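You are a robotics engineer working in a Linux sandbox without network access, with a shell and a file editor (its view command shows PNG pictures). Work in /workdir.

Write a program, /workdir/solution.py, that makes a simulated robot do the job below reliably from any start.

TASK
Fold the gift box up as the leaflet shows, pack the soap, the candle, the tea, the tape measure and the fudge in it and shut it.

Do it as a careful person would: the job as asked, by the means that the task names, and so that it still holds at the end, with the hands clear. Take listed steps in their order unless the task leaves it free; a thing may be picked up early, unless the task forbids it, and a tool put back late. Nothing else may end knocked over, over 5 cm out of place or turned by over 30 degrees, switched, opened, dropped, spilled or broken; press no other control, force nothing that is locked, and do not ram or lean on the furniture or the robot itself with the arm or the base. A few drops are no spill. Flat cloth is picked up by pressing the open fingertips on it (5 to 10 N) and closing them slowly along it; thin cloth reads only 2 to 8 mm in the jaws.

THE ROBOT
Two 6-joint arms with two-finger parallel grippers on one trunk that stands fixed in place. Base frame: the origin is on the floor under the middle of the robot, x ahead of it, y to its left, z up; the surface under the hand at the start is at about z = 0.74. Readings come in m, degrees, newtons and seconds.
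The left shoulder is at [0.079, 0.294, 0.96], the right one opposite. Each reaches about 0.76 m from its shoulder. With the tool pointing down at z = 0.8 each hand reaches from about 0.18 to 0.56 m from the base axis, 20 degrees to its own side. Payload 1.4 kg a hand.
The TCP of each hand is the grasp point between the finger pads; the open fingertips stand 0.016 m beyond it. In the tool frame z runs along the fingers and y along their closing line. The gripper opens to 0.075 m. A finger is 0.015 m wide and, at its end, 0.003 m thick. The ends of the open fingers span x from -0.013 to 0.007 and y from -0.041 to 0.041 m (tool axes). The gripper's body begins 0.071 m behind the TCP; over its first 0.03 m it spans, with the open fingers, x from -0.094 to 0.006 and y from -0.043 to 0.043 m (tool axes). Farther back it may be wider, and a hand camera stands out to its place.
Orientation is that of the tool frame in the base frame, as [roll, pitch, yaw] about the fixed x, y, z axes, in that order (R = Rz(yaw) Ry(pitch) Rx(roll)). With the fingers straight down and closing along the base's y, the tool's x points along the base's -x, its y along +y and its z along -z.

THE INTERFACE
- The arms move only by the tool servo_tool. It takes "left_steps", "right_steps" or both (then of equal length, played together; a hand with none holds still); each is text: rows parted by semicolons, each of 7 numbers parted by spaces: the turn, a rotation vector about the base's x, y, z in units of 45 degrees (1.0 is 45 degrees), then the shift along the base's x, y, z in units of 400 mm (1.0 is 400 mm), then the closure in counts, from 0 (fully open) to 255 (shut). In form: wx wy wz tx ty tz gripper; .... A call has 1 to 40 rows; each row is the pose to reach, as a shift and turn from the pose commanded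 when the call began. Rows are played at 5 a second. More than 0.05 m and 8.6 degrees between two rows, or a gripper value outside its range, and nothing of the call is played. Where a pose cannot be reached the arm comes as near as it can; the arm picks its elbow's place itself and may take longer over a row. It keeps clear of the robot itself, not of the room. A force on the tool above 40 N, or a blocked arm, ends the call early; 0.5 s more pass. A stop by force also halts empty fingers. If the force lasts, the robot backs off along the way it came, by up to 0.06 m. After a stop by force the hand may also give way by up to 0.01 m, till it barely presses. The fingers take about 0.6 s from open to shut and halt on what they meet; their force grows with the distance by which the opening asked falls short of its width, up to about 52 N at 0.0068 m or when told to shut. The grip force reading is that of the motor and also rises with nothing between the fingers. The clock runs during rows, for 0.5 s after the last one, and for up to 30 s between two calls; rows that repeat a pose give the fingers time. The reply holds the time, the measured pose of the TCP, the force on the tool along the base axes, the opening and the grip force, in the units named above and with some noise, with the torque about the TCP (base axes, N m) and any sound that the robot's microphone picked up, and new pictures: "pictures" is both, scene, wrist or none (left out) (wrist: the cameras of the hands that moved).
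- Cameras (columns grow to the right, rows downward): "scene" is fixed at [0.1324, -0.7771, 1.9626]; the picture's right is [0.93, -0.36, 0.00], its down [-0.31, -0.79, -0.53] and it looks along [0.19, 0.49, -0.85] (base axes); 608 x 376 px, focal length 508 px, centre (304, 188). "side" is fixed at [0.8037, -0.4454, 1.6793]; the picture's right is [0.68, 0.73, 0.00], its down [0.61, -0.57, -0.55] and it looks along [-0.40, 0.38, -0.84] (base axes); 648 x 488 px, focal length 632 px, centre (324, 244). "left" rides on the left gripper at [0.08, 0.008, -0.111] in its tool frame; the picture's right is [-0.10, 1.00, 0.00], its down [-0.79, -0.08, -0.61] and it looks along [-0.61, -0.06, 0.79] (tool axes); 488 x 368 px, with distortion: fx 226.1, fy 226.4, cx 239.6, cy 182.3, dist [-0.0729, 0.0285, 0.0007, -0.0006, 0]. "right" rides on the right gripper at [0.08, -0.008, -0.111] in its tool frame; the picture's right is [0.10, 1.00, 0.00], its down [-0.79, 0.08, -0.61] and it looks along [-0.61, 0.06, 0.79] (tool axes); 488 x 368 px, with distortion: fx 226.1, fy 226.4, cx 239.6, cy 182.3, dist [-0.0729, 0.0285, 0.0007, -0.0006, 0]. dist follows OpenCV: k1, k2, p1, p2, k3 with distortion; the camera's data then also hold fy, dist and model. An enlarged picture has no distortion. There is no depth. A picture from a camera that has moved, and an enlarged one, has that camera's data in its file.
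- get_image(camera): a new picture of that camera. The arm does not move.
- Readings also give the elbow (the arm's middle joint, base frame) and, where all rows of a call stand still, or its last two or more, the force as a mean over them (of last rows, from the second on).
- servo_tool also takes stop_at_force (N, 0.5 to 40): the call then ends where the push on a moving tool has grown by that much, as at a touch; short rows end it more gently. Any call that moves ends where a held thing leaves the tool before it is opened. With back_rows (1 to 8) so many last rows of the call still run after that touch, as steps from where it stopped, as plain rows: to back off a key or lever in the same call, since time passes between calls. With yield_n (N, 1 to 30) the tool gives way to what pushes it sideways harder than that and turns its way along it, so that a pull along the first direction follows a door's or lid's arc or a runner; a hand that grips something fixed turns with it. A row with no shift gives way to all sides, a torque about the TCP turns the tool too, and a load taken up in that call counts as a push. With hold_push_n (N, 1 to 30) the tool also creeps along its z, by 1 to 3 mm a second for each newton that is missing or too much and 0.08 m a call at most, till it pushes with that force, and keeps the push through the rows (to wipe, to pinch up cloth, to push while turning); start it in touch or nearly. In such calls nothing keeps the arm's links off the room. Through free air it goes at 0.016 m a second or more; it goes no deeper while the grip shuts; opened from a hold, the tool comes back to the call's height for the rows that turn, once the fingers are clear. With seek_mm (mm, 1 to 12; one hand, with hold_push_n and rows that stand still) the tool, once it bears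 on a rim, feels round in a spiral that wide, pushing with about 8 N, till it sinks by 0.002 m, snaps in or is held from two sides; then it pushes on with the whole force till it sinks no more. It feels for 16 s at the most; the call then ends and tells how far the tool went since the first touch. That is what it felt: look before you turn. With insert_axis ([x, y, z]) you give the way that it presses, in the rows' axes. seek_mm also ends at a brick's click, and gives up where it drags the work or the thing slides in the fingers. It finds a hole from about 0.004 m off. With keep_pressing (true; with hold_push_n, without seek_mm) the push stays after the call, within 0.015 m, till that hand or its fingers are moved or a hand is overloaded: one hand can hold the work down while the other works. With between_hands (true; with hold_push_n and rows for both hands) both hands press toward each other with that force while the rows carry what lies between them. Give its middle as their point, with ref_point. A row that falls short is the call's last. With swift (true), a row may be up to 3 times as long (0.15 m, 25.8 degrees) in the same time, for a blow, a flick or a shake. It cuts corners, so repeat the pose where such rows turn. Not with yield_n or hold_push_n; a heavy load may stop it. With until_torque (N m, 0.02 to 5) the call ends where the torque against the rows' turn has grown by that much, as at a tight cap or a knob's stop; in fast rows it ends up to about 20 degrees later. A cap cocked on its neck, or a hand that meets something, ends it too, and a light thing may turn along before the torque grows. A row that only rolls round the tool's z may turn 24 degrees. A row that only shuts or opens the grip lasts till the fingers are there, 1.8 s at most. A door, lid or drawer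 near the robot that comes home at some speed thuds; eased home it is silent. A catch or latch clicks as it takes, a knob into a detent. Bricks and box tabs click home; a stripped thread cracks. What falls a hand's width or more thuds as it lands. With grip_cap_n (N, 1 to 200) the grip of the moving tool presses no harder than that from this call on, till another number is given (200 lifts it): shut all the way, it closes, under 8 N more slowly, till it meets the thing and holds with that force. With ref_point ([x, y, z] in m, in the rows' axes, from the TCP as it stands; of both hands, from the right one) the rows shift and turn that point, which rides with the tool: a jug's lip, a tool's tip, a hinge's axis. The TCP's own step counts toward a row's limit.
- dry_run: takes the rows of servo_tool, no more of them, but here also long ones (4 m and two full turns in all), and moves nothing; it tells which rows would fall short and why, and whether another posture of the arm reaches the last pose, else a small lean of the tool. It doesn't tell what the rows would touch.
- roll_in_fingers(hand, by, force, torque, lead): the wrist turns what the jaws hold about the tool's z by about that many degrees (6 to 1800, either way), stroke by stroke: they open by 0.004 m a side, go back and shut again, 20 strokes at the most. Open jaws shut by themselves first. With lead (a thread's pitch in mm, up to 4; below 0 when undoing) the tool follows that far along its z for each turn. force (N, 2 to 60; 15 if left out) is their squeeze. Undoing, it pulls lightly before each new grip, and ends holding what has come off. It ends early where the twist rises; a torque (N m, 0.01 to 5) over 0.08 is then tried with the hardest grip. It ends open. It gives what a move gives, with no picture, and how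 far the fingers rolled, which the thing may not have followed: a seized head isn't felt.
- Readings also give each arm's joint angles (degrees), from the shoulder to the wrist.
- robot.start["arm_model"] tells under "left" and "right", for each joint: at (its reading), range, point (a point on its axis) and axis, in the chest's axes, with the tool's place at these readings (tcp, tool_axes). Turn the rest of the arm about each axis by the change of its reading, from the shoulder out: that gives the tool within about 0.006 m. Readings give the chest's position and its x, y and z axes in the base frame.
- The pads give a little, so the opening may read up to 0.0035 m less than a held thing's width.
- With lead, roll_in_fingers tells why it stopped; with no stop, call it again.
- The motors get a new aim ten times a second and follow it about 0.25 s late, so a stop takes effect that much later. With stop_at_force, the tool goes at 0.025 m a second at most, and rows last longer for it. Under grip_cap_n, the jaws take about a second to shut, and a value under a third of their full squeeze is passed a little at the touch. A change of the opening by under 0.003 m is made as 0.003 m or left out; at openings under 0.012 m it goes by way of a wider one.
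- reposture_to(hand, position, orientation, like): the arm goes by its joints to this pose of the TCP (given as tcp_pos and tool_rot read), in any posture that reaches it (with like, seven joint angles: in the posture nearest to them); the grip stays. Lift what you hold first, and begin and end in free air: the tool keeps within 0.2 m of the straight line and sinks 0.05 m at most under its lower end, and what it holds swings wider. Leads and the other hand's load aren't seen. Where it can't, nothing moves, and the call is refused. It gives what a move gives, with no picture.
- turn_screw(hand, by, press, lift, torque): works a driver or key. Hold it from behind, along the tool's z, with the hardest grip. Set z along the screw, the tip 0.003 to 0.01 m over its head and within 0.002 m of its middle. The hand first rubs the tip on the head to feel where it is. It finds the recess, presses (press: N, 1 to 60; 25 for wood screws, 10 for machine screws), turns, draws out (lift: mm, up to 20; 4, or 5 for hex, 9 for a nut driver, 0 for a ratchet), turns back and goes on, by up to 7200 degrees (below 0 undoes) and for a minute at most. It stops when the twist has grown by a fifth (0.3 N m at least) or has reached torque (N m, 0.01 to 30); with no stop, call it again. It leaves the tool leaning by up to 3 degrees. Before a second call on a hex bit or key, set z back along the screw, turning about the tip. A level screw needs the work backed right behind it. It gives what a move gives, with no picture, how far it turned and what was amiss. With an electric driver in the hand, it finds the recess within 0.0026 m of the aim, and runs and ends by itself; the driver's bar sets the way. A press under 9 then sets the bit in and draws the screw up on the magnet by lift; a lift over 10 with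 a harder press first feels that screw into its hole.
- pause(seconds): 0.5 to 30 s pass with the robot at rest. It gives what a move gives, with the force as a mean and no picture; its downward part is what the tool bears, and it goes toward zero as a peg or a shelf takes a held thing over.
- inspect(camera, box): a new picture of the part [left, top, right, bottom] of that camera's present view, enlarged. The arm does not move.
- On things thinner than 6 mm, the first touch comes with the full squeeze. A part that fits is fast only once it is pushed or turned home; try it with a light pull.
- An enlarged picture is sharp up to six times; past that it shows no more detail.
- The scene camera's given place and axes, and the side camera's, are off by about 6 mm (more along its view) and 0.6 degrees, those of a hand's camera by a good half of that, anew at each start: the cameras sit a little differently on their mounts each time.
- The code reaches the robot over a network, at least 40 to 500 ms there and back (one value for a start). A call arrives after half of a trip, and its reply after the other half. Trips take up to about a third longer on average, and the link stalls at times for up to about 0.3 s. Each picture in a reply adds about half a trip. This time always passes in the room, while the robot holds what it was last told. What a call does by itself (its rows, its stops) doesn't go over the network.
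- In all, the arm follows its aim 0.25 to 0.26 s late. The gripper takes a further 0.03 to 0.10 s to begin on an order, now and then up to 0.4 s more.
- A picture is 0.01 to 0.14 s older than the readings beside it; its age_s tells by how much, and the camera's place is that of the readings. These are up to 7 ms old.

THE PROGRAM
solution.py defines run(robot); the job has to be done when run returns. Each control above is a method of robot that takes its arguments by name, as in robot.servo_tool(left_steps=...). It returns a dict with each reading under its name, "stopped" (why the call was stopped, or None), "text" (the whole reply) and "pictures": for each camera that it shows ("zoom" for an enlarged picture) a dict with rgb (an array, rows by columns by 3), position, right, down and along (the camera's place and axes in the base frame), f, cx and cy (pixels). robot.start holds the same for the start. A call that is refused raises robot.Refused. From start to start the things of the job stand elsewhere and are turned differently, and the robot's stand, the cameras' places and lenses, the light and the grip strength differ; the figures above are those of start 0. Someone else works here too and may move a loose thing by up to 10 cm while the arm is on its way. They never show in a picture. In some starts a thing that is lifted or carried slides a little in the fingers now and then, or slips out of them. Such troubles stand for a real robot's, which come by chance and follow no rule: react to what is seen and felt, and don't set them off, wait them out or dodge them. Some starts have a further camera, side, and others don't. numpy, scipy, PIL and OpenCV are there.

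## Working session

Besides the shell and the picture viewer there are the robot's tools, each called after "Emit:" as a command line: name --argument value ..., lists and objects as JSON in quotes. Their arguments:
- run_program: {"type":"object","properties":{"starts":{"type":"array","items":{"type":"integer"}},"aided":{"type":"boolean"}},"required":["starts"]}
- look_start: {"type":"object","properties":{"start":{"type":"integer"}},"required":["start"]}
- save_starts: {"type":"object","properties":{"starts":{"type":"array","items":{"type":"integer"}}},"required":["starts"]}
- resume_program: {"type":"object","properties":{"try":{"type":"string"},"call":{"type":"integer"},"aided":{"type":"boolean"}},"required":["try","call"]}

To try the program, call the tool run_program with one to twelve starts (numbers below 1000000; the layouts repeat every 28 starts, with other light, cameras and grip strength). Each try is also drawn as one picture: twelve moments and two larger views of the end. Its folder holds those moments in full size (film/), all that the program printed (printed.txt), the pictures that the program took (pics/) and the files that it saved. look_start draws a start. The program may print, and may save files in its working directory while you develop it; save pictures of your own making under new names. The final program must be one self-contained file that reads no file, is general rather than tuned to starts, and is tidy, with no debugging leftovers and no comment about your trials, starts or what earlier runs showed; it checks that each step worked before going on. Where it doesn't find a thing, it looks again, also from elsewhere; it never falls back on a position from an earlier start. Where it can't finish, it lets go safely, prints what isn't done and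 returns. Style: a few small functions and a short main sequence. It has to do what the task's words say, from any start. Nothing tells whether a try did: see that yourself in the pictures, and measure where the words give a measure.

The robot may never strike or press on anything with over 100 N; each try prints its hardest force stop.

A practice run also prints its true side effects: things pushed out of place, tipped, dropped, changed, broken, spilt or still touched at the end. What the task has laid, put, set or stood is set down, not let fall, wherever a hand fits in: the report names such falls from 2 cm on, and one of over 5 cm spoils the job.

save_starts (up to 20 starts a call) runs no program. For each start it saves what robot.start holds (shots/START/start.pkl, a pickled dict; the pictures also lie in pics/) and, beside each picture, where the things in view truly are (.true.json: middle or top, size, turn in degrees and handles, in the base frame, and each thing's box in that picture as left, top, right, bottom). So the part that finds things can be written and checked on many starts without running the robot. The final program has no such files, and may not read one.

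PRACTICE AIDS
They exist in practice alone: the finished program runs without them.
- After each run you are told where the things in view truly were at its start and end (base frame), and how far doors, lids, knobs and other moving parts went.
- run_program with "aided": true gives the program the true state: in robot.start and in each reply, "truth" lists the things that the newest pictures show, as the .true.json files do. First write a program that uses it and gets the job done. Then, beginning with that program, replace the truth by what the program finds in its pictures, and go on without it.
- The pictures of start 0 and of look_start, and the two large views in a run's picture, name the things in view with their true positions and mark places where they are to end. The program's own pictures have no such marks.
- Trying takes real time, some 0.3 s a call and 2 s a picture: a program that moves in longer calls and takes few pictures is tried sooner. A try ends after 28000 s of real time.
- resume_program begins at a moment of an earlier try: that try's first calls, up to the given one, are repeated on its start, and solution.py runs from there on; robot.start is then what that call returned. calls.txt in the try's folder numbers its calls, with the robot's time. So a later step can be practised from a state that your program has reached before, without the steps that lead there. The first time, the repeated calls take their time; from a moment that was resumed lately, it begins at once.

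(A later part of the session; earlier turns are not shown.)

Emit:
run_program --starts '[58,61,67,70,71,72,73,74,75,76,77,78]' --aided true

```text
start 58: the program ran to its end; ended at 1955 s after 814 calls; force stops 0; side effects: none; picture: runs/092_start58/film.png
truly, at the start (base frame, m): gift box middle [0.548, 0.108, 0.741], turned 154.0 degrees; soap middle [0.561, 0.434, 0.75], turned -79.0 degrees; gift box inside top [0.547, 0.107, 0.743], turned 154.0 degrees; candle middle [0.529, 0.333, 0.75], turned -179.0 degrees; tea middle [0.461, 0.45, 0.75], turned 66.0 degrees; tape measure middle [0.502, -0.271, 0.749], turned -123.0 degrees; fudge middle [0.723, -0.326, 0.75], turned 108.0 degrees; gift box right lid wing middle [0.356, -0.055, 0.741], turned to 0.0 degrees (shut 90.0, open 0.0); gift box right side middle [0.448, 0.157, 0.741], turned to 0.0 degrees (shut 90.0, open 0.0); gift box right back ear middle [0.398, 0.053, 0.741], turned to 0.0 degrees (shut 90.0, open 0.0); gift box right front ear middle [0.5, 0.262, 0.741], turned to -0.0 degrees (shut 90.0, open 0.0); gift box lid middle [0.448, -0.096, 0.741], turned to 0.0 degrees (shut 90.0, open 0.0); gift box lid flap middle [0.402, -0.192, 0.741], turned to 0.0 degrees (shut 90.0, open 0.0); gift box back wall middle [0.497, 0.004, 0.741], turned to -0.0 degrees (shut 90.0, open 0.0); gift box front wall middle [0.599, 0.213, 0.741], turned to -0.0 degrees (shut 90.0, open 0.0); gift box wall top middle [0.611, 0.238, 0.741], turned to -0.0 degrees (shut 90.0, open 0.0)
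truly, at the end (base frame, m): 
truly, parts that move: gift box right lid wing turns from 90 (shut) to 0 (open) degrees: 0 at the start, 0 to 171.5 on the way, 91.3 at the end; gift box right side turns from 90 (shut) to 0 (open) degrees: 0 at the start, 0 to 151 on the way, 89.7 at the end; gift box right back ear turns from 90 (shut) to 0 (open) degrees: 0 at the start, -36.5 to 163.6 on the way, 89.4 at the end; gift box right front ear turns from 90 (shut) to 0 (open) degrees: -0 at the start, -36 to 160.6 on the way, 89.6 at the end; gift box lid turns from 90 (shut) to 0 (open) degrees: 0 at the start, -1.3 to 94.7 on the way, 94.6 at the end; gift box lid flap turns from 90 (shut) to 0 (open) degrees: 0 at the start, 0 to 127.9 on the way, 85.1 at the end; gift box back wall turns from 90 (shut) to 0 (open) degrees: -0 at the start, -2.1 to 90.5 on the way, 87.6 at the end; gift box front wall turns from 90 (shut) to 0 (open) degrees: -0 at the start, -2.8 to 91 on the way, 89.5 at the end

start 61: the program ran to its end; ended at 267 s after 135 calls; force stops 0; side effects: gift tea is still touched; picture: runs/092_start61/film.png
truly, at the start (base frame, m): gift box middle [0.519, -0.098, 0.741], turned -17.0 degrees; soap middle [0.387, 0.142, 0.75], turned -124.0 degrees; gift box inside top [0.52, -0.096, 0.743], turned -17.0 degrees; candle middle [0.553, 0.358, 0.75], turned 23.0 degrees; tea middle [0.772, 0.263, 0.75], turned -95.0 degrees; tape measure middle [0.445, -0.361, 0.749], turned 173.0 degrees; fudge middle [0.471, -0.449, 0.75], turned -72.0 degrees; gift box left front ear middle [0.379, -0.178, 0.741], turned to -0.0 degrees (shut 90.0, open 0.0); gift box wall top middle [0.478, -0.236, 0.741], turned to -0.0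 degrees (shut 90.0, open 0.0); gift box front wall middle [0.486, -0.209, 0.741], turned to -0.0 degrees (shut 90.0, open 0.0); gift box inner wall middle [0.47, -0.262, 0.741], turned to 0.0 degrees (shut 90.0, open 0.0); gift box left side middle [0.413, -0.066, 0.741], turned to 0.0 degrees (shut 90.0, open 0.0); gift box right front ear middle [0.592, -0.242, 0.741], turned to -0.0 degrees (shut 90.0, open 0.0); gift box left back ear middle [0.446, 0.045, 0.741], turned to 0.0 degrees (shut 90.0, open 0.0); gift box right side middle [0.626, -0.13, 0.741], turned to 0.0 degrees (shut 90.0, open 0.0); gift box back wall middle [0.553, 0.014, 0.741], turned to -0.0 degrees (shut 90.0, open 0.0)
truly, at the end (base frame, m): gift box middle [0.519, -0.098, 0.741], turned -17.0 degrees; soap middle [0.444, 0.561, 0.75], turned -150.0 degrees; gift box inside top [0.52, -0.096, 0.743], turned -17.0 degrees; candle middle [0.355, 0.558, 0.75], turned 36.0 degrees; tea middle [0.782, 0.261, 0.75], turned -97.0 degrees; tape measure middle [0.449, -0.552, 0.749], turned -31.0 degrees; fudge middle [0.362, -0.553, 0.75], turned -30.0 degrees; gift box lid flap middle [0.615, 0.222, 0.741], turned to 0.0 degrees (shut 90.0, open 0.0); gift box right lid wing middle [0.682, 0.094, 0.741], turned to 0.0 degrees (shut 90.0, open 0.0); gift box lid middle [0.584, 0.12, 0.741], turned to 0.0 degrees (shut 90.0, open 0.0); gift box right back ear middle [0.659, -0.019, 0.741], turned to 0.0 degrees (shut 90.0, open 0.0); gift box left lid wing middle [0.489, 0.152, 0.741], turned to 0.0 degrees (shut 90.0, open 0.0); gift box back wall middle [0.553, 0.014, 0.741], turned to -0.0 degrees (shut 90.0, open 0.0); leaflet middle [0.873, -0.048, 0.873], turned -89.0 degrees; gift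 box left back ear middle [0.446, 0.045, 0.741], turned to 0.0 degrees (shut 90.0, open 0.0); gift box right side middle [0.626, -0.13, 0.741], turned to 0.0 degrees (shut 90.0, open 0.0)
truly, parts that move: gift box left front ear turns from 90 (shut) to 0 (open) degrees: -0 at the start, -0 to -0 on the way, -0 at the end; gift box wall top turns from 90 (shut) to 0 (open) degrees: -0 at the start, -0 to -0 on the way, -0 at the end; gift box front wall turns from 90 (shut) to 0 (open) degrees: -0 at the start, -0 to -0 on the way, -0 at the end; gift box inner wall turns from 90 (shut) to 0 (open) degrees: 0 at the start, 0 to 0 on the way, 0 at the end; gift box left side turns from 90 (shut) to 0 (open) degrees: 0 at the start, 0 to 0 on the way, 0 at the end; gift box right front ear turns from 90 (shut) to 0 (open) degrees: -0 at the start, -0 to -0 on the way, -0 at the end; gift box left back ear turns from 90 (shut) to 0 (open) degrees: 0 at the start, 0 to 0 on the way, 0 at the end; gift box right side turns from 90 (shut) to 0 (open) degrees: 0 at the start, 0 to 0 on the way, 0 at the end

start 67: the program ran to its end; ended at 2015 s after 859 calls; force stops 11, the hardest at 40 N; side effects: none; picture: runs/092_start67/film.png
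truly, at the start (base frame, m): gift box middle [0.433, -0.115, 0.741], turned -159.0 degrees; soap middle [0.449, 0.16, 0.75], turned -42.0 degrees; gift box inside top [0.433, -0.116, 0.743], turned -159.0 degrees; candle middle [0.572, 0.109, 0.75], turned -21.0 degrees; tea middle [0.41, 0.265, 0.75], turned -27.0 degrees; tape measure middle [0.339, -0.516, 0.749], turned 0.0 degrees; fudge middle [0.45, -0.538, 0.75], turned -35.0 degrees; gift box right side middle [0.329, -0.155, 0.741], turned to 0.0 degrees (shut 90.0, open 0.0); gift box right back ear middle [0.371, -0.263, 0.741], turned to 0.0 degrees (shut 90.0, open 0.0); gift box right front ear middle [0.287, -0.045, 0.741], turned to -0.0 degrees (shut 90.0, open 0.0); gift box back wall middle [0.475, -0.223, 0.741], turned to -0.0 degrees (shut 90.0, open 0.0); gift box front wall middle [0.391, -0.006, 0.741], turned to -0.0 degrees (shut 90.0, open 0.0); gift box right lid wing middle [0.422, -0.366, 0.741], turned to 0.0 degrees (shut 90.0, open 0.0); gift box wall top middle [0.381, 0.02, 0.741], turned to -0.0 degrees (shut 90.0, open 0.0); gift box inner wall middle [0.371, 0.045, 0.741], turned to 0.0 degrees (shut 90.0, open 0.0); gift box lid middle [0.515, -0.327, 0.741], turned to 0.0 degrees (shut 90.0, open 0.0)
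truly, at the end (base frame, m): gift box middle [0.407, 0.027, 0.741], turned -180.0 degrees
truly, parts that move: gift box right side turns from 90 (shut) to 0 (open) degrees: 0 at the start, 0 to 159.2 on the way, 89.6 at the end; gift box right back ear turns from 90 (shut) to 0 (open) degrees: 0 at the start, -75.1 to 163.5 on the way, 89.7 at the end; gift box right front ear turns from 90 (shut) to 0 (open) degrees: -0 at the start, -74.8 to 160.6 on the way, 89.6 at the end; gift box back wall turns from 90 (shut) to 0 (open) degrees: -0 at the start, -5.3 to 90.5 on the way, 87.6 at the end; gift box front wall turns from 90 (shut) to 0 (open) degrees: -0 at the start, -0.4 to 90.7 on the way, 89.5 at the end; gift box right lid wing turns from 90 (shut) to 0 (open) degrees: 0 at the start, 0 to 168.1 on the way, 89.7 at the end; gift box wall top turns from 90 (shut) to 0 (open) degrees: -0 at the start, -0.5 to 97.4 on the way, 80.1 at the end; gift box inner wall turns from 90 (shut) to 0 (open) degrees: 0 at the start, -0.5 to 109.4 on the way, 98.9 at the end

start 70: the program ran to its end; ended at 2040 s after 889 calls; force stops 0; side effects: none; picture: runs/092_start70/film.png
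truly, at the start (base frame, m): gift box middle [0.531, -0.108, 0.741], turned 152.0 degrees; soap middle [0.494, 0.195, 0.75], turned 128.0 degrees; gift box inside top [0.531, -0.109, 0.743], turned 152.0 degrees; candle middle [0.385, 0.27, 0.75], turned 41.0 degrees; tea middle [0.637, 0.287, 0.75], turned -46.0 degrees; tape measure middle [0.371, -0.559, 0.749], turned 129.0 degrees; fudge middle [0.675, -0.342, 0.75], turned 166.0 degrees; gift box lid flap middle [0.374, -0.402, 0.741], turned to 0.0 degrees (shut 90.0, open 0.0); gift box lid middle [0.424, -0.308, 0.741], turned to 0.0 degrees (shut 90.0, open 0.0); gift box left lid wing middle [0.512, -0.359, 0.741], turned to 0.0 degrees (shut 90.0, open 0.0); gift box right lid wing middle [0.333, -0.264, 0.741], turned to 0.0 degrees (shut 90.0, open 0.0); gift box back wall middle [0.477, -0.21, 0.741], turned to -0.0 degrees (shut 90.0, open 0.0); gift box left back ear middle [0.575, -0.262, 0.741], turned to 0.0 degrees (shut 90.0, open 0.0); gift box right back ear middle [0.379, -0.158, 0.741], turned to 0.0 degrees (shut 90.0, open 0.0)
truly, at the end (base frame, m): gift box middle [0.435, -0.085, 0.741], turned 148.0 degrees; soap middle [0.549, 0.48, 0.75], turned -149.0 degrees; gift box inside top [0.434, -0.087, 0.743], turned 148.0 degrees; candle middle [0.45, 0.508, 0.75], turned 61.0 degrees; tea middle [0.364, 0.506, 0.75], turned 31.0 degrees; tape measure middle [0.371, -0.559, 0.749], turned 129.0 degrees; fudge middle [0.477, -0.549, 0.75], turned 151.0 degrees; gift box back wall middle [0.373, -0.183, 0.742], turned to 0.1 degrees (shut 90.0, open 0.0); gift box left side middle [0.527, -0.144, 0.75], turned to 20.4 degrees (shut 90.0, open 0.0); gift box left back ear middle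 [0.465, -0.241, 0.75], turned to 0.3 degrees (shut 90.0, open 0.0); gift box right side middle [0.361, -0.038, 0.766], turned to 87.2 degrees (shut 90.0, open 0.0); gift box right back ear middle [0.291, -0.128, 0.765], turned to -24.0 degrees (shut 90.0, open 0.0); gift box front wall middle [0.497, 0.013, 0.742], turned to 0.4 degrees (shut 90.0, open 0.0); gift box lid middle [0.313, -0.277, 0.742], turned to -0.2 degrees (shut 90.0, open 0.0); gift box left front ear middle [0.59, -0.044, 0.75], turned to 0.4 degrees (shut 90.0, open 0.0); gift box left lid wing middle [0.397, -0.334, 0.742], turned to 0.3 degrees (shut 90.0, open 0.0)
truly, parts that move: gift box lid flap turns from 90 (shut) to 0 (open) degrees: 0 at the start, 0 to 0 on the way, 0 at the end; gift box lid turns from 90 (shut) to 0 (open) degrees: 0 at the start, -0.3 to 0.4 on the way, -0.2 at the end; gift box left lid wing turns from 90 (shut) to 0 (open) degrees: 0 at the start, 0 to 0.7 on the way, 0.3 at the end; gift box right lid wing turns from 90 (shut) to 0 (open) degrees: 0 at the start, 0 to 0 on the way, -0 at the end; gift box back wall turns from 90 (shut) to 0 (open) degrees: -0 at the start, -0.2 to 2.8 on the way, 0.1 at the end; gift box left back ear turns from 90 (shut) to 0 (open) degrees: 0 at the start, -1 to 0.4 on the way, 0.3 at the end; gift box right back ear turns from 90 (shut) to 0 (open) degrees: 0 at the start, -55.5 to 0.2 on the way, -24 at the end; gift box right side turns from 90 (shut) to 0 (open) degrees: 0 at the start, 0 to 154.1 on the way, 87.2 at the end

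start 71: the program ran to its end; ended at 711 s after 294 calls; force stops 3, the hardest at 40 N; side effects: none; picture: runs/092_start71/film.png
truly, at the start (base frame, m): gift box middle [0.463, -0.051, 0.741], turned 169.0 degrees; soap middle [0.407, 0.238, 0.75], turned 51.0 degrees; gift box inside top [0.463, -0.052, 0.743], turned 169.0 degrees; candle middle [0.528, 0.247, 0.75], turned 22.0 degrees; tea middle [0.648, 0.237, 0.75], turned 154.0 degrees; tape measure middle [0.409, -0.541, 0.749], turned -138.0 degrees; fudge middle [0.655, -0.357, 0.75], turned 22.0 degrees; gift box lid flap middle [0.402, -0.379, 0.741], turned to 0.0 degrees (shut 90.0, open 0.0); gift box right lid wing middle [0.321, -0.259, 0.741], turned to 0.0 degrees (shut 90.0, open 0.0); gift box lid middle [0.421, -0.274, 0.741], turned to 0.0 degrees (shut 90.0, open 0.0); gift box left lid wing middle [0.52, -0.296, 0.741], turned to 0.0 degrees (shut 90.0, open 0.0); gift box right back ear middle [0.333, -0.144, 0.741], turned to 0.0 degrees (shut 90.0, open 0.0); gift box back wall middle [0.442, -0.165, 0.741], turned to -0.0 degrees (shut 90.0, open 0.0); gift box right front ear middle [0.375, 0.085, 0.741], turned to -0.0 degrees (shut 90.0, open 0.0)
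truly, at the end (base frame, m): gift box middle [-0.275, -0.32, 0.048], turned 84.0 degrees; soap middle [0.389, 0.464, 0.75], turned 30.0 degrees; gift box inside top [-0.273, -0.32, 0.047], turned 84.0 degrees; candle middle [0.36, 0.556, 0.75], turned 57.0 degrees; tea middle [0.466, 0.555, 0.75], turned -150.0 degrees; tape measure middle [0.409, -0.541, 0.749], turned -138.0 degrees; fudge middle [0.51, -0.559, 0.75], turned -30.0 degrees
truly, parts that move: gift box lid flap turns from 90 (shut) to 0 (open) degrees: 0 at the start, 0 to 0 on the way, 0 at the end; gift box right lid wing turns from 90 (shut) to 0 (open) degrees: 0 at the start, 0 to 0 on the way, 0 at the end; gift box lid turns from 90 (shut) to 0 (open) degrees: 0 at the start, -0.2 to 0.2 on the way, -0.1 at the end; gift box left lid wing turns from 90 (shut) to 0 (open) degrees: 0 at the start, 0 to 0.1 on the way, 0.1 at the end; gift box right back ear turns from 90 (shut) to 0 (open) degrees: 0 at the start, -30.9 to 0.1 on the way, -12.7 at the end; gift box back wall turns from 90 (shut) to 0 (open) degrees: -0 at the start, -0.4 to 0.2 on the way, -0 at the end; gift box right front ear turns from 90 (shut) to 0 (open) degrees: -0 at the start, -30.5 to -0 on the way, -12.5 at the end; gift box left back ear turns from 90 (shut) to 0 (open) degrees: 0 at the start, -21.1 to 0.3 on the way, -7 at the end

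start 72: the program ran to its end; ended at 2829 s after 1113 calls; force stops 2, the hardest at 40 N; side effects: none; picture: runs/092_start72/film.png
truly, at the start (base frame, m): gift box middle [0.33, 0.12, 0.741], turned -155.0 degrees; soap middle [0.357, 0.344, 0.75], turned 43.0 degrees; gift box inside top [0.33, 0.118, 0.743], turned -155.0 degrees; candle middle [0.595, 0.401, 0.75], turned -35.0 degrees; tea middle [0.485, 0.372, 0.75], turned -91.0 degrees; tape measure middle [0.398, -0.37, 0.749], turned -25.0 degrees; fudge middle [0.277, -0.307, 0.75], turned -164.0 degrees; gift box right back ear middle [0.279, -0.032, 0.741], turned to 0.0 degrees (shut 90.0, open 0.0); gift box right lid wing middle [0.337, -0.132, 0.741], turned to 0.0 degrees (shut 90.0, open 0.0); gift box right side middle [0.229, 0.072, 0.741], turned to 0.0 degrees (shut 90.0, open 0.0); gift box back wall middle [0.379, 0.015, 0.741], turned to -0.0 degrees (shut 90.0, open 0.0); gift box lid middle [0.427, -0.086, 0.741], turned to 0.0 degrees (shut 90.0, open 0.0); gift box left back ear middle [0.479, 0.062, 0.741], turned to 0.0 degrees (shut 90.0, open 0.0); gift box right front ear middle [0.179, 0.178, 0.741], turned to -0.0 degrees (shut 90.0, open 0.0); gift box lid flap middle [0.472, -0.182, 0.741], turned to 0.0 degrees (shut 90.0, open 0.0); gift box left lid wing middle [0.519, -0.046, 0.741], turned to 0.0 degrees (shut 90.0, open 0.0)
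truly, at the end (base frame, m): gift box middle [0.509, 0.326, 0.741], turned 149.0 degrees; soap middle [0.547, 0.277, 0.753], turned -126.0 degrees; gift box inside top [0.508, 0.324, 0.743], turned 149.0 degrees; candle middle [0.47, 0.274, 0.753], turned -46.0 degrees; tea middle [0.57, 0.334, 0.753], turned 148.0 degrees; tape measure middle [0.451, 0.335, 0.752], turned 78.0 degrees; fudge middle [0.494, 0.362, 0.753], turned 144.0 degrees; gift box right side middle [0.434, 0.37, 0.766], turned to 89.2 degrees (shut 90.0, open 0.0); gift box right back ear middle [0.413, 0.279, 0.766], turned to 88.9 degrees (shut 90.0, open 0.0)
truly, parts that move: gift box right back ear turns from 90 (shut) to 0 (open) degrees: 0 at the start, -33.7 to 163.8 on the way, 88.9 at the end; gift box right lid wing turns from 90 (shut) to 0 (open) degrees: 0 at the start, 0 to 167.4 on the way, 84.5 at the end; gift box right side turns from 90 (shut) to 0 (open) degrees: 0 at the start, 0 to 150.1 on the way, 89.2 at the end; gift box back wall turns from 90 (shut) to 0 (open) degrees: -0 at the start, -1.4 to 90.5 on the way, 0 at the end; gift box lid turns from 90 (shut) to 0 (open) degrees: 0 at the start, -1.3 to 93 on the way, 15.5 at the end; gift box left back ear turns from 90 (shut) to 0 (open) degrees: 0 at the start, -35.7 to 164.2 on the way, 92.7 at the end; gift box right front ear turns from 90 (shut) to 0 (open) degrees: -0 at the start, -33.3 to 160.4 on the way, 89.6 at the end; gift box lid flap turns from 90 (shut) to 0 (open) degrees: 0 at the start, 0 to 143.1 on the way, 72.3 at the end

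start 73: the program ran to its end; ended at 1757 s after 753 calls; force stops 0; side effects: none; picture: runs/092_start73/film.png
truly, at the start (base frame, m): gift box middle [0.459, 0.054, 0.741], turned -169.0 degrees; soap middle [0.401, 0.303, 0.75], turned -60.0 degrees; gift box inside top [0.459, 0.052, 0.743], turned -169.0 degrees; candle middle [0.563, 0.3, 0.75], turned -89.0 degrees; tea middle [0.62, 0.197, 0.75], turned -64.0 degrees; tape measure middle [0.397, -0.464, 0.749], turned -47.0 degrees; fudge middle [0.522, -0.453, 0.75], turned -89.0 degrees; gift box right lid wing middle [0.402, -0.192, 0.741], turned to 0.0 degrees (shut 90.0, open 0.0); gift box right back ear middle [0.371, -0.081, 0.741], turned to 0.0 degrees (shut 90.0, open 0.0); gift box right front ear middle [0.328, 0.149, 0.741], turned to -0.0 degrees (shut 90.0, open 0.0); gift box lid middle [0.501, -0.17, 0.741], turned to 0.0 degrees (shut 90.0, open 0.0); gift box right side middle [0.35, 0.033, 0.741], turned to 0.0 degrees (shut 90.0, open 0.0); gift box back wall middle [0.481, -0.061, 0.741], turned to -0.0 degrees (shut 90.0, open 0.0); gift box front wall middle [0.438, 0.168, 0.741], turned to -0.0 degrees (shut 90.0, open 0.0); gift box wall top middle [0.433, 0.195, 0.741], turned to -0.0 degrees (shut 90.0, open 0.0); gift box inner wall middle [0.428, 0.222, 0.741], turned to 0.0 degrees (shut 90.0, open 0.0)
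truly, at the end (base frame, m): 
truly, parts that move: gift box right lid wing turns from 90 (shut) to 0 (open) degrees: 0 at the start, 0 to 167.2 on the way, 90.2 at the end; gift box right back ear turns from 90 (shut) to 0 (open) degrees: 0 at the start, -34.8 to 163 on the way, 89.4 at the end; gift box right front ear turns from 90 (shut) to 0 (open) degrees: -0 at the start, -34.4 to 160.6 on the way, 89.6 at the end; gift box lid turns from 90 (shut) to 0 (open) degrees: 0 at the start, -1.8 to 94.4 on the way, 94.4 at the end; gift box right side turns from 90 (shut) to 0 (open) degrees: 0 at the start, 0 to 150.4 on the way, 89.6 at the end; gift box back wall turns from 90 (shut) to 0 (open) degrees: -0 at the start, -1.9 to 90.5 on the way, 87.8 at the end; gift box front wall turns from 90 (shut) to 0 (open) degrees: -0 at the start, -1.3 to 90.5 on the way, 89.5 at the end; gift box wall top turns from 90 (shut) to 0 (open) degrees: -0 at the start, -0.4 to 96.2 on the way, 81.4 at the end

start 74: the program ran to its end; ended at 2029 s after 785 calls; force stops 1, the hardest at 40 N; side effects: none; picture: runs/092_start74/film.png
truly, at the start (base frame, m): gift box middle [0.527, 0.019, 0.741], turned -166.0 degrees; soap middle [0.553, 0.302, 0.75], turned -85.0 degrees; gift box inside top [0.527, 0.018, 0.743], turned -166.0 degrees; candle middle [0.439, 0.276, 0.75], turned -164.0 degrees; tea middle [0.646, 0.286, 0.75], turned -103.0 degrees; tape measure middle [0.559, -0.436, 0.749], turned 172.0 degrees; fudge middle [0.442, -0.535, 0.75], turned -137.0 degrees; gift box right front ear middle [0.391, 0.108, 0.741], turned to -0.0 degrees (shut 90.0, open 0.0); gift box right back ear middle [0.446, -0.119, 0.741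], turned to 0.0 degrees (shut 90.0, open 0.0); gift box right lid wing middle [0.482, -0.228, 0.741], turned to 0.0 degrees (shut 90.0, open 0.0); gift box right side middle [0.419, -0.007, 0.741], turned to 0.0 degrees (shut 90.0, open 0.0); gift box wall top middle [0.493, 0.16, 0.741], turned to -0.0 degrees (shut 90.0, open 0.0); gift box front wall middle [0.499, 0.133, 0.741], turned to -0.0 degrees (shut 90.0, open 0.0); gift box inner wall middle [0.487, 0.186, 0.741], turned to 0.0 degrees (shut 90.0, open 0.0); gift box back wall middle [0.554, -0.094, 0.741], turned to -0.0 degrees (shut 90.0, open 0.0); gift box lid middle [0.58, -0.202, 0.741], turned to 0.0 degrees (shut 90.0, open 0.0)
truly, at the end (base frame, m): gift box middle [0.424, 0.032, 0.741], turned 179.0 degrees; tea middle [0.462, 0.075, 0.753], turned 179.0 degrees
truly, parts that move: gift box right front ear turns from 90 (shut) to 0 (open) degrees: -0 at the start, -34.3 to 159.8 on the way, 89.6 at the end; gift box right back ear turns from 90 (shut) to 0 (open) degrees: 0 at the start, -34.7 to 162.8 on the way, 90 at the end; gift box right lid wing turns from 90 (shut) to 0 (open) degrees: 0 at the start, 0 to 168.9 on the way, 90.2 at the end; gift box right side turns from 90 (shut) to 0 (open) degrees: 0 at the start, 0 to 150.2 on the way, 89.5 at the end; gift box wall top turns from 90 (shut) to 0 (open) degrees: -0 at the start, -0.7 to 97.5 on the way, 80.2 at the end; gift box front wall turns from 90 (shut) to 0 (open) degrees: -0 at the start, -0.2 to 90.5 on the way, 89.5 at the end; gift box inner wall turns from 90 (shut) to 0 (open) degrees: 0 at the start, -0.1 to 110.7 on the way, 98.9 at the end; gift box back wall turns from 90 (shut) to 0 (open) degrees: -0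 at the start, -3 to 90.5 on the way, 87.5 at the end

start 75: the program ran to its end; ended at 2357 s after 923 calls; force stops 1, the hardest at 40 N; side effects: none; picture: runs/092_start75/film.png
truly, at the start (base frame, m): gift box middle [0.456, -0.096, 0.741], turned -3.0 degrees; soap middle [0.514, 0.315, 0.75], turned -95.0 degrees; gift box inside top [0.456, -0.095, 0.743], turned -3.0 degrees; candle middle [0.379, 0.367, 0.75], turned 126.0 degrees; tea middle [0.669, 0.358, 0.75], turned 64.0 degrees; tape measure middle [0.391, -0.378, 0.749], turned -149.0 degrees; fudge middle [0.45, -0.482, 0.75], turned -154.0 degrees; gift box left front ear middle [0.339, -0.208, 0.741], turned to -0.0 degrees (shut 90.0, open 0.0); gift box left side middle [0.345, -0.091, 0.741], turned to 0.0 degrees (shut 90.0, open 0.0); gift box front wall middle [0.45, -0.213, 0.741], turned to -0.0 degrees (shut 90.0, open 0.0); gift box wall top middle [0.449, -0.24, 0.741], turned to -0.0 degrees (shut 90.0, open 0.0); gift box left back ear middle [0.351, 0.025, 0.741], turned to 0.0 degrees (shut 90.0, open 0.0); gift box inner wall middle [0.447, -0.268, 0.741], turned to 0.0 degrees (shut 90.0, open 0.0); gift box back wall middle [0.462, 0.02, 0.741], turned to -0.0 degrees (shut 90.0, open 0.0); gift box right front ear middle [0.561, -0.22, 0.741], turned to -0.0 degrees (shut 90.0, open 0.0); gift box right side middle [0.567, -0.102, 0.741], turned to 0.0 degrees (shut 90.0, open 0.0)
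truly, at the end (base frame, m): gift box middle [0.448, 0.037, 0.741], turned 12.0 degrees; soap middle [0.393, 0.038, 0.753], turned 102.0 degrees; gift box inside top [0.447, 0.038, 0.743], turned 12.0 degrees; candle middle [0.442, 0.084, 0.753], turned -14.0 degrees; tea middle [0.43, -0.014, 0.753], turned 14.0 degrees; tape measure middle [0.49, 0.037, 0.752], turned 10.0 degrees; fudge middle [0.502, -0.015, 0.753], turned -168.0 degrees
truly, parts that move: gift box left front ear turns from 90 (shut) to 0 (open) degrees: -0 at the start, -28.9 to 161.4 on the way, 89.6 at the end; gift box left side turns from 90 (shut) to 0 (open) degrees: 0 at the start, 0 to 149 on the way, 89.6 at the end; gift box front wall turns from 90 (shut) to 0 (open) degrees: -0 at the start, -1.4 to 91 on the way, 89.5 at the end; gift box wall top turns from 90 (shut) to 0 (open) degrees: -0 at the start, -0.1 to 97.1 on the way, 91.8 at the end; gift box left back ear turns from 90 (shut) to 0 (open) degrees: 0 at the start, -29.3 to 163.7 on the way, 89.9 at the end; gift box inner wall turns from 90 (shut) to 0 (open) degrees: 0 at the start, -0.2 to 109 on the way, 88.2 at the end; gift box back wall turns from 90 (shut) to 0 (open) degrees: -0 at the start, -2 to 90.5 on the way, 88.4 at the end; gift box right front ear turns from 90 (shut) to 0 (open) degrees: -0 at the start, -19.9 to 157.3 on the way, 89.6 at the end

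start 76: the program ran to its end; ended at 1987 s after 784 calls; force stops 3, the hardest at 40 N; side effects: none; picture: runs/092_start76/film.png
truly, at the start (base frame, m): gift box middle [0.457, 0.043, 0.741], turned -170.0 degrees; soap middle [0.365, 0.35, 0.75], turned -51.0 degrees; gift box inside top [0.457, 0.041, 0.743], turned -170.0 degrees; candle middle [0.325, 0.266, 0.75], turned 91.0 degrees; tea middle [0.632, 0.366, 0.75], turned 50.0 degrees; tape measure middle [0.339, -0.359, 0.749], turned 58.0 degrees; fudge middle [0.51, -0.436, 0.75], turned 134.0 degrees; gift box right front ear middle [0.327, 0.139, 0.741], turned to -0.0 degrees (shut 90.0, open 0.0); gift box right side middle [0.347, 0.023, 0.741], turned to 0.0 degrees (shut 90.0, open 0.0); gift box front wall middle [0.436, 0.157, 0.741], turned to -0.0 degrees (shut 90.0, open 0.0); gift box wall top middle [0.431, 0.185, 0.741], turned to -0.0 degrees (shut 90.0, open 0.0); gift box inner wall middle [0.426, 0.212, 0.741], turned to 0.0 degrees (shut 90.0, open 0.0); gift box right back ear middle [0.368, -0.091, 0.741], turned to 0.0 degrees (shut 90.0, open 0.0); gift box right lid wing middle [0.398, -0.202, 0.741], turned to 0.0 degrees (shut 90.0, open 0.0); gift box left front ear middle [0.545, 0.178, 0.741], turned to -0.0 degrees (shut 90.0, open 0.0); gift box back wall middle [0.477, -0.072, 0.741], turned to -0.0 degrees (shut 90.0, open 0.0)
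truly, at the end (base frame, m): 
truly, parts that move: gift box right front ear turns from 90 (shut) to 0 (open) degrees: -0 at the start, -28.7 to 160.8 on the way, 89.6 at the end; gift box right side turns from 90 (shut) to 0 (open) degrees: 0 at the start, 0 to 148.8 on the way, 89.6 at the end; gift box front wall turns from 90 (shut) to 0 (open) degrees: -0 at the start, -1.2 to 90.3 on the way, 89.4 at the end; gift box wall top turns from 90 (shut) to 0 (open) degrees: -0 at the start, -0.5 to 96.8 on the way, 87.9 at the end; gift box inner wall turns from 90 (shut) to 0 (open) degrees: 0 at the start, 0 to 109.9 on the way, 91.2 at the end; gift box right back ear turns from 90 (shut) to 0 (open) degrees: 0 at the start, -29 to 163 on the way, 89.4 at the end; gift box right lid wing turns from 90 (shut) to 0 (open) degrees: 0 at the start, 0 to 168.6 on the way, 90.3 at the end; gift box left front ear turns from 90 (shut) to 0 (open) degrees: -0 at the start, -33.9 to 161.1 on the way, 89.6 at the end

start 77: the program ran to its end; ended at 2531 s after 976 calls; force stops 2, the hardest at 40 N; side effects: gift box front is still touched; gift box inner is still touched; picture: runs/092_start77/film.png
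truly, at the start (base frame, m): gift box middle [0.438, 0.064, 0.741], turned -163.0 degrees; soap middle [0.365, 0.34, 0.75], turned 65.0 degrees; gift box inside top [0.439, 0.062, 0.743], turned -163.0 degrees; candle middle [0.437, 0.462, 0.75], turned -41.0 degrees; tea middle [0.547, 0.324, 0.75], turned 30.0 degrees; tape measure middle [0.327, -0.419, 0.749], turned -131.0 degrees; fudge middle [0.273, -0.215, 0.75], turned -91.0 degrees; gift box right back ear middle [0.367, -0.08, 0.741], turned to 0.0 degrees (shut 90.0, open 0.0); gift box inner wall middle [0.387, 0.227, 0.741], turned to 0.0 degrees (shut 90.0, open 0.0); gift box wall top middle [0.395, 0.201, 0.741], turned to -0.0 degrees (shut 90.0, open 0.0); gift box front wall middle [0.403, 0.175, 0.741], turned to -0.0 degrees (shut 90.0, open 0.0); gift box right front ear middle [0.297, 0.142, 0.741], turned to -0.0 degrees (shut 90.0, open 0.0); gift box right side middle [0.332, 0.03, 0.741], turned to 0.0 degrees (shut 90.0, open 0.0); gift box right lid wing middle [0.411, -0.187, 0.741], turned to 0.0 degrees (shut 90.0, open 0.0); gift box back wall middle [0.473, -0.047, 0.741], turned to -0.0 degrees (shut 90.0, open 0.0); gift box left front ear middle [0.509, 0.209, 0.741], turned to -0.0 degrees (shut 90.0, open 0.0)
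truly, at the end (base frame, m): gift box middle [0.246, 0.492, 0.949], turned -120.0 degrees; soap middle [0.384, 0.551, 0.75], turned 28.0 degrees; gift box inside top [0.248, 0.491, 0.949], turned -120.0 degrees; candle middle [0.28, 0.553, 0.75], turned 50.0 degrees; tea middle [0.478, 0.553, 0.75], turned 29.0 degrees; tape measure middle [0.248, -0.557, 0.749], turned -63.0 degrees; fudge middle [0.337, -0.564, 0.75], turned 149.0 degrees; gift box inner wall middle [0.203, 0.524, 1.051], turned to 78.9 degrees (shut 90.0, open 0.0); gift box front wall middle [0.183, 0.534, 1.028], turned to 45.0 degrees (shut 90.0, open 0.0); gift box wall top middle [0.182, 0.536, 1.055], turned to 37.5 degrees (shut 90.0, open 0.0); gift box right front ear middle [0.171, 0.473, 1.027], turned to 86.0 degrees (shut 90.0, open 0.0); gift box left front ear middle [0.229, 0.575, 1.021], turned to 84.8 degrees (shut 90.0, open 0.0); gift box right side middle [0.216, 0.409, 0.973], turned to 86.2 degrees (shut 90.0, open 0.0); gift box left side middle [0.304, 0.562, 0.963], turned to 85.8 degrees (shut 90.0, open 0.0); gift box left back ear middle [0.351, 0.5, 0.913], turned to 89.9 degrees (shut 90.0, open 0.0); gift box back wall middle [0.325, 0.442, 0.879], turned to 1.4 degrees (shut 90.0, open 0.0)
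truly, parts that move: gift box right back ear turns from 90 (shut) to 0 (open) degrees: 0 at the start, -26.1 to 163.4 on the way, 89.8 at the end; gift box inner wall turns from 90 (shut) to 0 (open) degrees: 0 at the start, -0.4 to 116 on the way, 78.9 at the end; gift box wall top turns from 90 (shut) to 0 (open) degrees: -0 at the start, -0.6 to 79.2 on the way, 37.5 at the end; gift box front wall turns from 90 (shut) to 0 (open) degrees: -0 at the start, -1.4 to 90.6 on the way, 45 at the end; gift box right front ear turns from 90 (shut) to 0 (open) degrees: -0 at the start, -25.8 to 160.1 on the way, 86 at the end; gift box right side turns from 90 (shut) to 0 (open) degrees: 0 at the start, 0 to 147.8 on the way, 86.2 at the end; gift box right lid wing turns from 90 (shut) to 0 (open) degrees: 0 at the start, 0 to 0.2 on the way, 0 at the end; gift box back wall turns from 90 (shut) to 0 (open) degrees: -0 at the start, -0.5 to 11.2 on the way, 1.4 at the end

start 78: the program ran to its end; ended at 2135 s after 826 calls; force stops 2, the hardest at 40 N; side effects: none; picture: runs/092_start78/film.png
truly, at the start (base frame, m): gift box middle [0.438, 0.028, 0.741], turned 152.0 degrees; soap middle [0.429, 0.29, 0.75], turned 155.0 degrees; gift box inside top [0.438, 0.026, 0.743], turned 152.0 degrees; candle middle [0.679, 0.372, 0.75], turned -47.0 degrees; tea middle [0.679, 0.222, 0.75], turned 144.0 degrees; tape measure middle [0.333, -0.38, 0.749], turned -37.0 degrees; fudge middle [0.389, -0.498, 0.75], turned 120.0 degrees; gift box lid middle [0.333, -0.173, 0.741], turned to 0.0 degrees (shut 90.0, open 0.0); gift box left lid wing middle [0.421, -0.223, 0.741], turned to 0.0 degrees (shut 90.0, open 0.0); gift box back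 wall middle [0.384, -0.075, 0.741], turned to -0.0 degrees (shut 90.0, open 0.0); gift box lid flap middle [0.284, -0.268, 0.741], turned to 0.0 degrees (shut 90.0, open 0.0); gift box right lid wing middle [0.242, -0.129, 0.741], turned to 0.0 degrees (shut 90.0, open 0.0); gift box left back ear middle [0.483, -0.126, 0.741], turned to 0.0 degrees (shut 90.0, open 0.0); gift box right back ear middle [0.286, -0.023, 0.741], turned to 0.0 degrees (shut 90.0, open 0.0); gift box left side middle [0.537, -0.024, 0.741], turned to 0.0 degrees (shut 90.0, open 0.0); gift box right side middle [0.34, 0.08, 0.741], turned to 0.0 degrees (shut 90.0, open 0.0)
truly, at the end (base frame, m): 
truly, parts that move: gift box lid turns from 90 (shut) to 0 (open) degrees: 0 at the start, -1.1 to 93.5 on the way, 93.5 at the end; gift box left lid wing turns from 90 (shut) to 0 (open) degrees: 0 at the start, 0 to 171.1 on the way, 93.4 at the end; gift box back wall turns from 90 (shut) to 0 (open) degrees: -0 at the start, -2.2 to 90.5 on the way, 88.7 at the end; gift box lid flap turns from 90 (shut) to 0 (open) degrees: 0 at the start, 0 to 124 on the way, 86.5 at the end; gift box right lid wing turns from 90 (shut) to 0 (open) degrees: 0 at the start, 0 to 163.5 on the way, 88.7 at the end; gift box left back ear turns from 90 (shut) to 0 (open) degrees: 0 at the start, -25.5 to 162.5 on the way, 91.3 at the end; gift box right back ear turns from 90 (shut) to 0 (open) degrees: 0 at the start, -31 to 163.8 on the way, 91.3 at the end; gift box left side turns from 90 (shut) to 0 (open) degrees: 0 at the start, 0 to 147.5 on the way, 89.6 at the end
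```

```bash
cd /workdir; ls; ls dev; wc -l dev/*; ls runs | tail -20; cat parts.txt; cat tmp/lg.sh; cat tmp/cl.sh
```

```text
dev
final.py
mk.py
mont.py
old
parts.txt
pics
runs
shots
show.sh
solution.py
start0
tmp
aid.py
box.py
dbg.py
fake.py
find.py
fold.py
job.py
kin.py
lid.py
look.py
main.py
model0.py
pack.py
plan.py
rig.py
rig0.py
sight.py
slide.py
things.py
tray.py
view.py
    19 dev/aid.py
    52 dev/box.py
   137 dev/dbg.py
    34 dev/fake.py
   101 dev/find.py
   145 dev/fold.py
    37 dev/job.py
   150 dev/kin.py
   183 dev/lid.py
   149 dev/look.py
    22 dev/main.py
    77 dev/model0.py
   208 dev/pack.py
   263 dev/plan.py
   190 dev/rig.py
    54 dev/rig0.py
   239 dev/sight.py
   125 dev/slide.py
    29 dev/things.py
   218 dev/tray.py
    63 dev/view.py
  2495 total
088_start4
088_start6
088_start7
088_start8
088_start9
089_start9
090_start9
091_start9
092_start58
092_start61
092_start67
092_start70
092_start71
092_start72
092_start73
092_start74
092_start75
092_start76
092_start77
092_start78
dev/kin.py dev/rig.py dev/box.py dev/things.py dev/view.py dev/sight.py dev/find.py dev/plan.py dev/look.py dev/slide.py dev/fold.py dev/tray.py dev/pack.py dev/lid.py dev/job.py dev/dbg.py tmp/e.py
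#!/bin/bash
# lg.sh RUN FROM_STAGE [width] [last n]
sed -n "/CHECKPOINT $2/,\$p" /workdir/runs/$1/out.txt | sed 's/ f [0-9]*//g; s/ w 0.0//g; s/look moved/LK/; s/inside/in/; s/ fits / /; s/\[\([0-9]*\) [0-9]*s[ 0-9.]*\]/\1/; s/  */ /g' | grep -v '^ File\|^trying' | awk '/ LK |^spot|^drag|^lead|CHECK|TROUBLE/{if (l!="") print l; l=""; print; next} {l=l " ;" $0} END {print l}' | cut -c1-${3:-260} | tail -${4:-1000}
#!/bin/bash
sed 's/ f [0-9]*//g; s/ w 0.0//g; s/look moved/LK/; s/ fits / /; s/\[\([0-9]*\) [0-9]*s[ 0-9.]*\]/\1/; s/  */ /g' | cut -c1-${1:-210}
```

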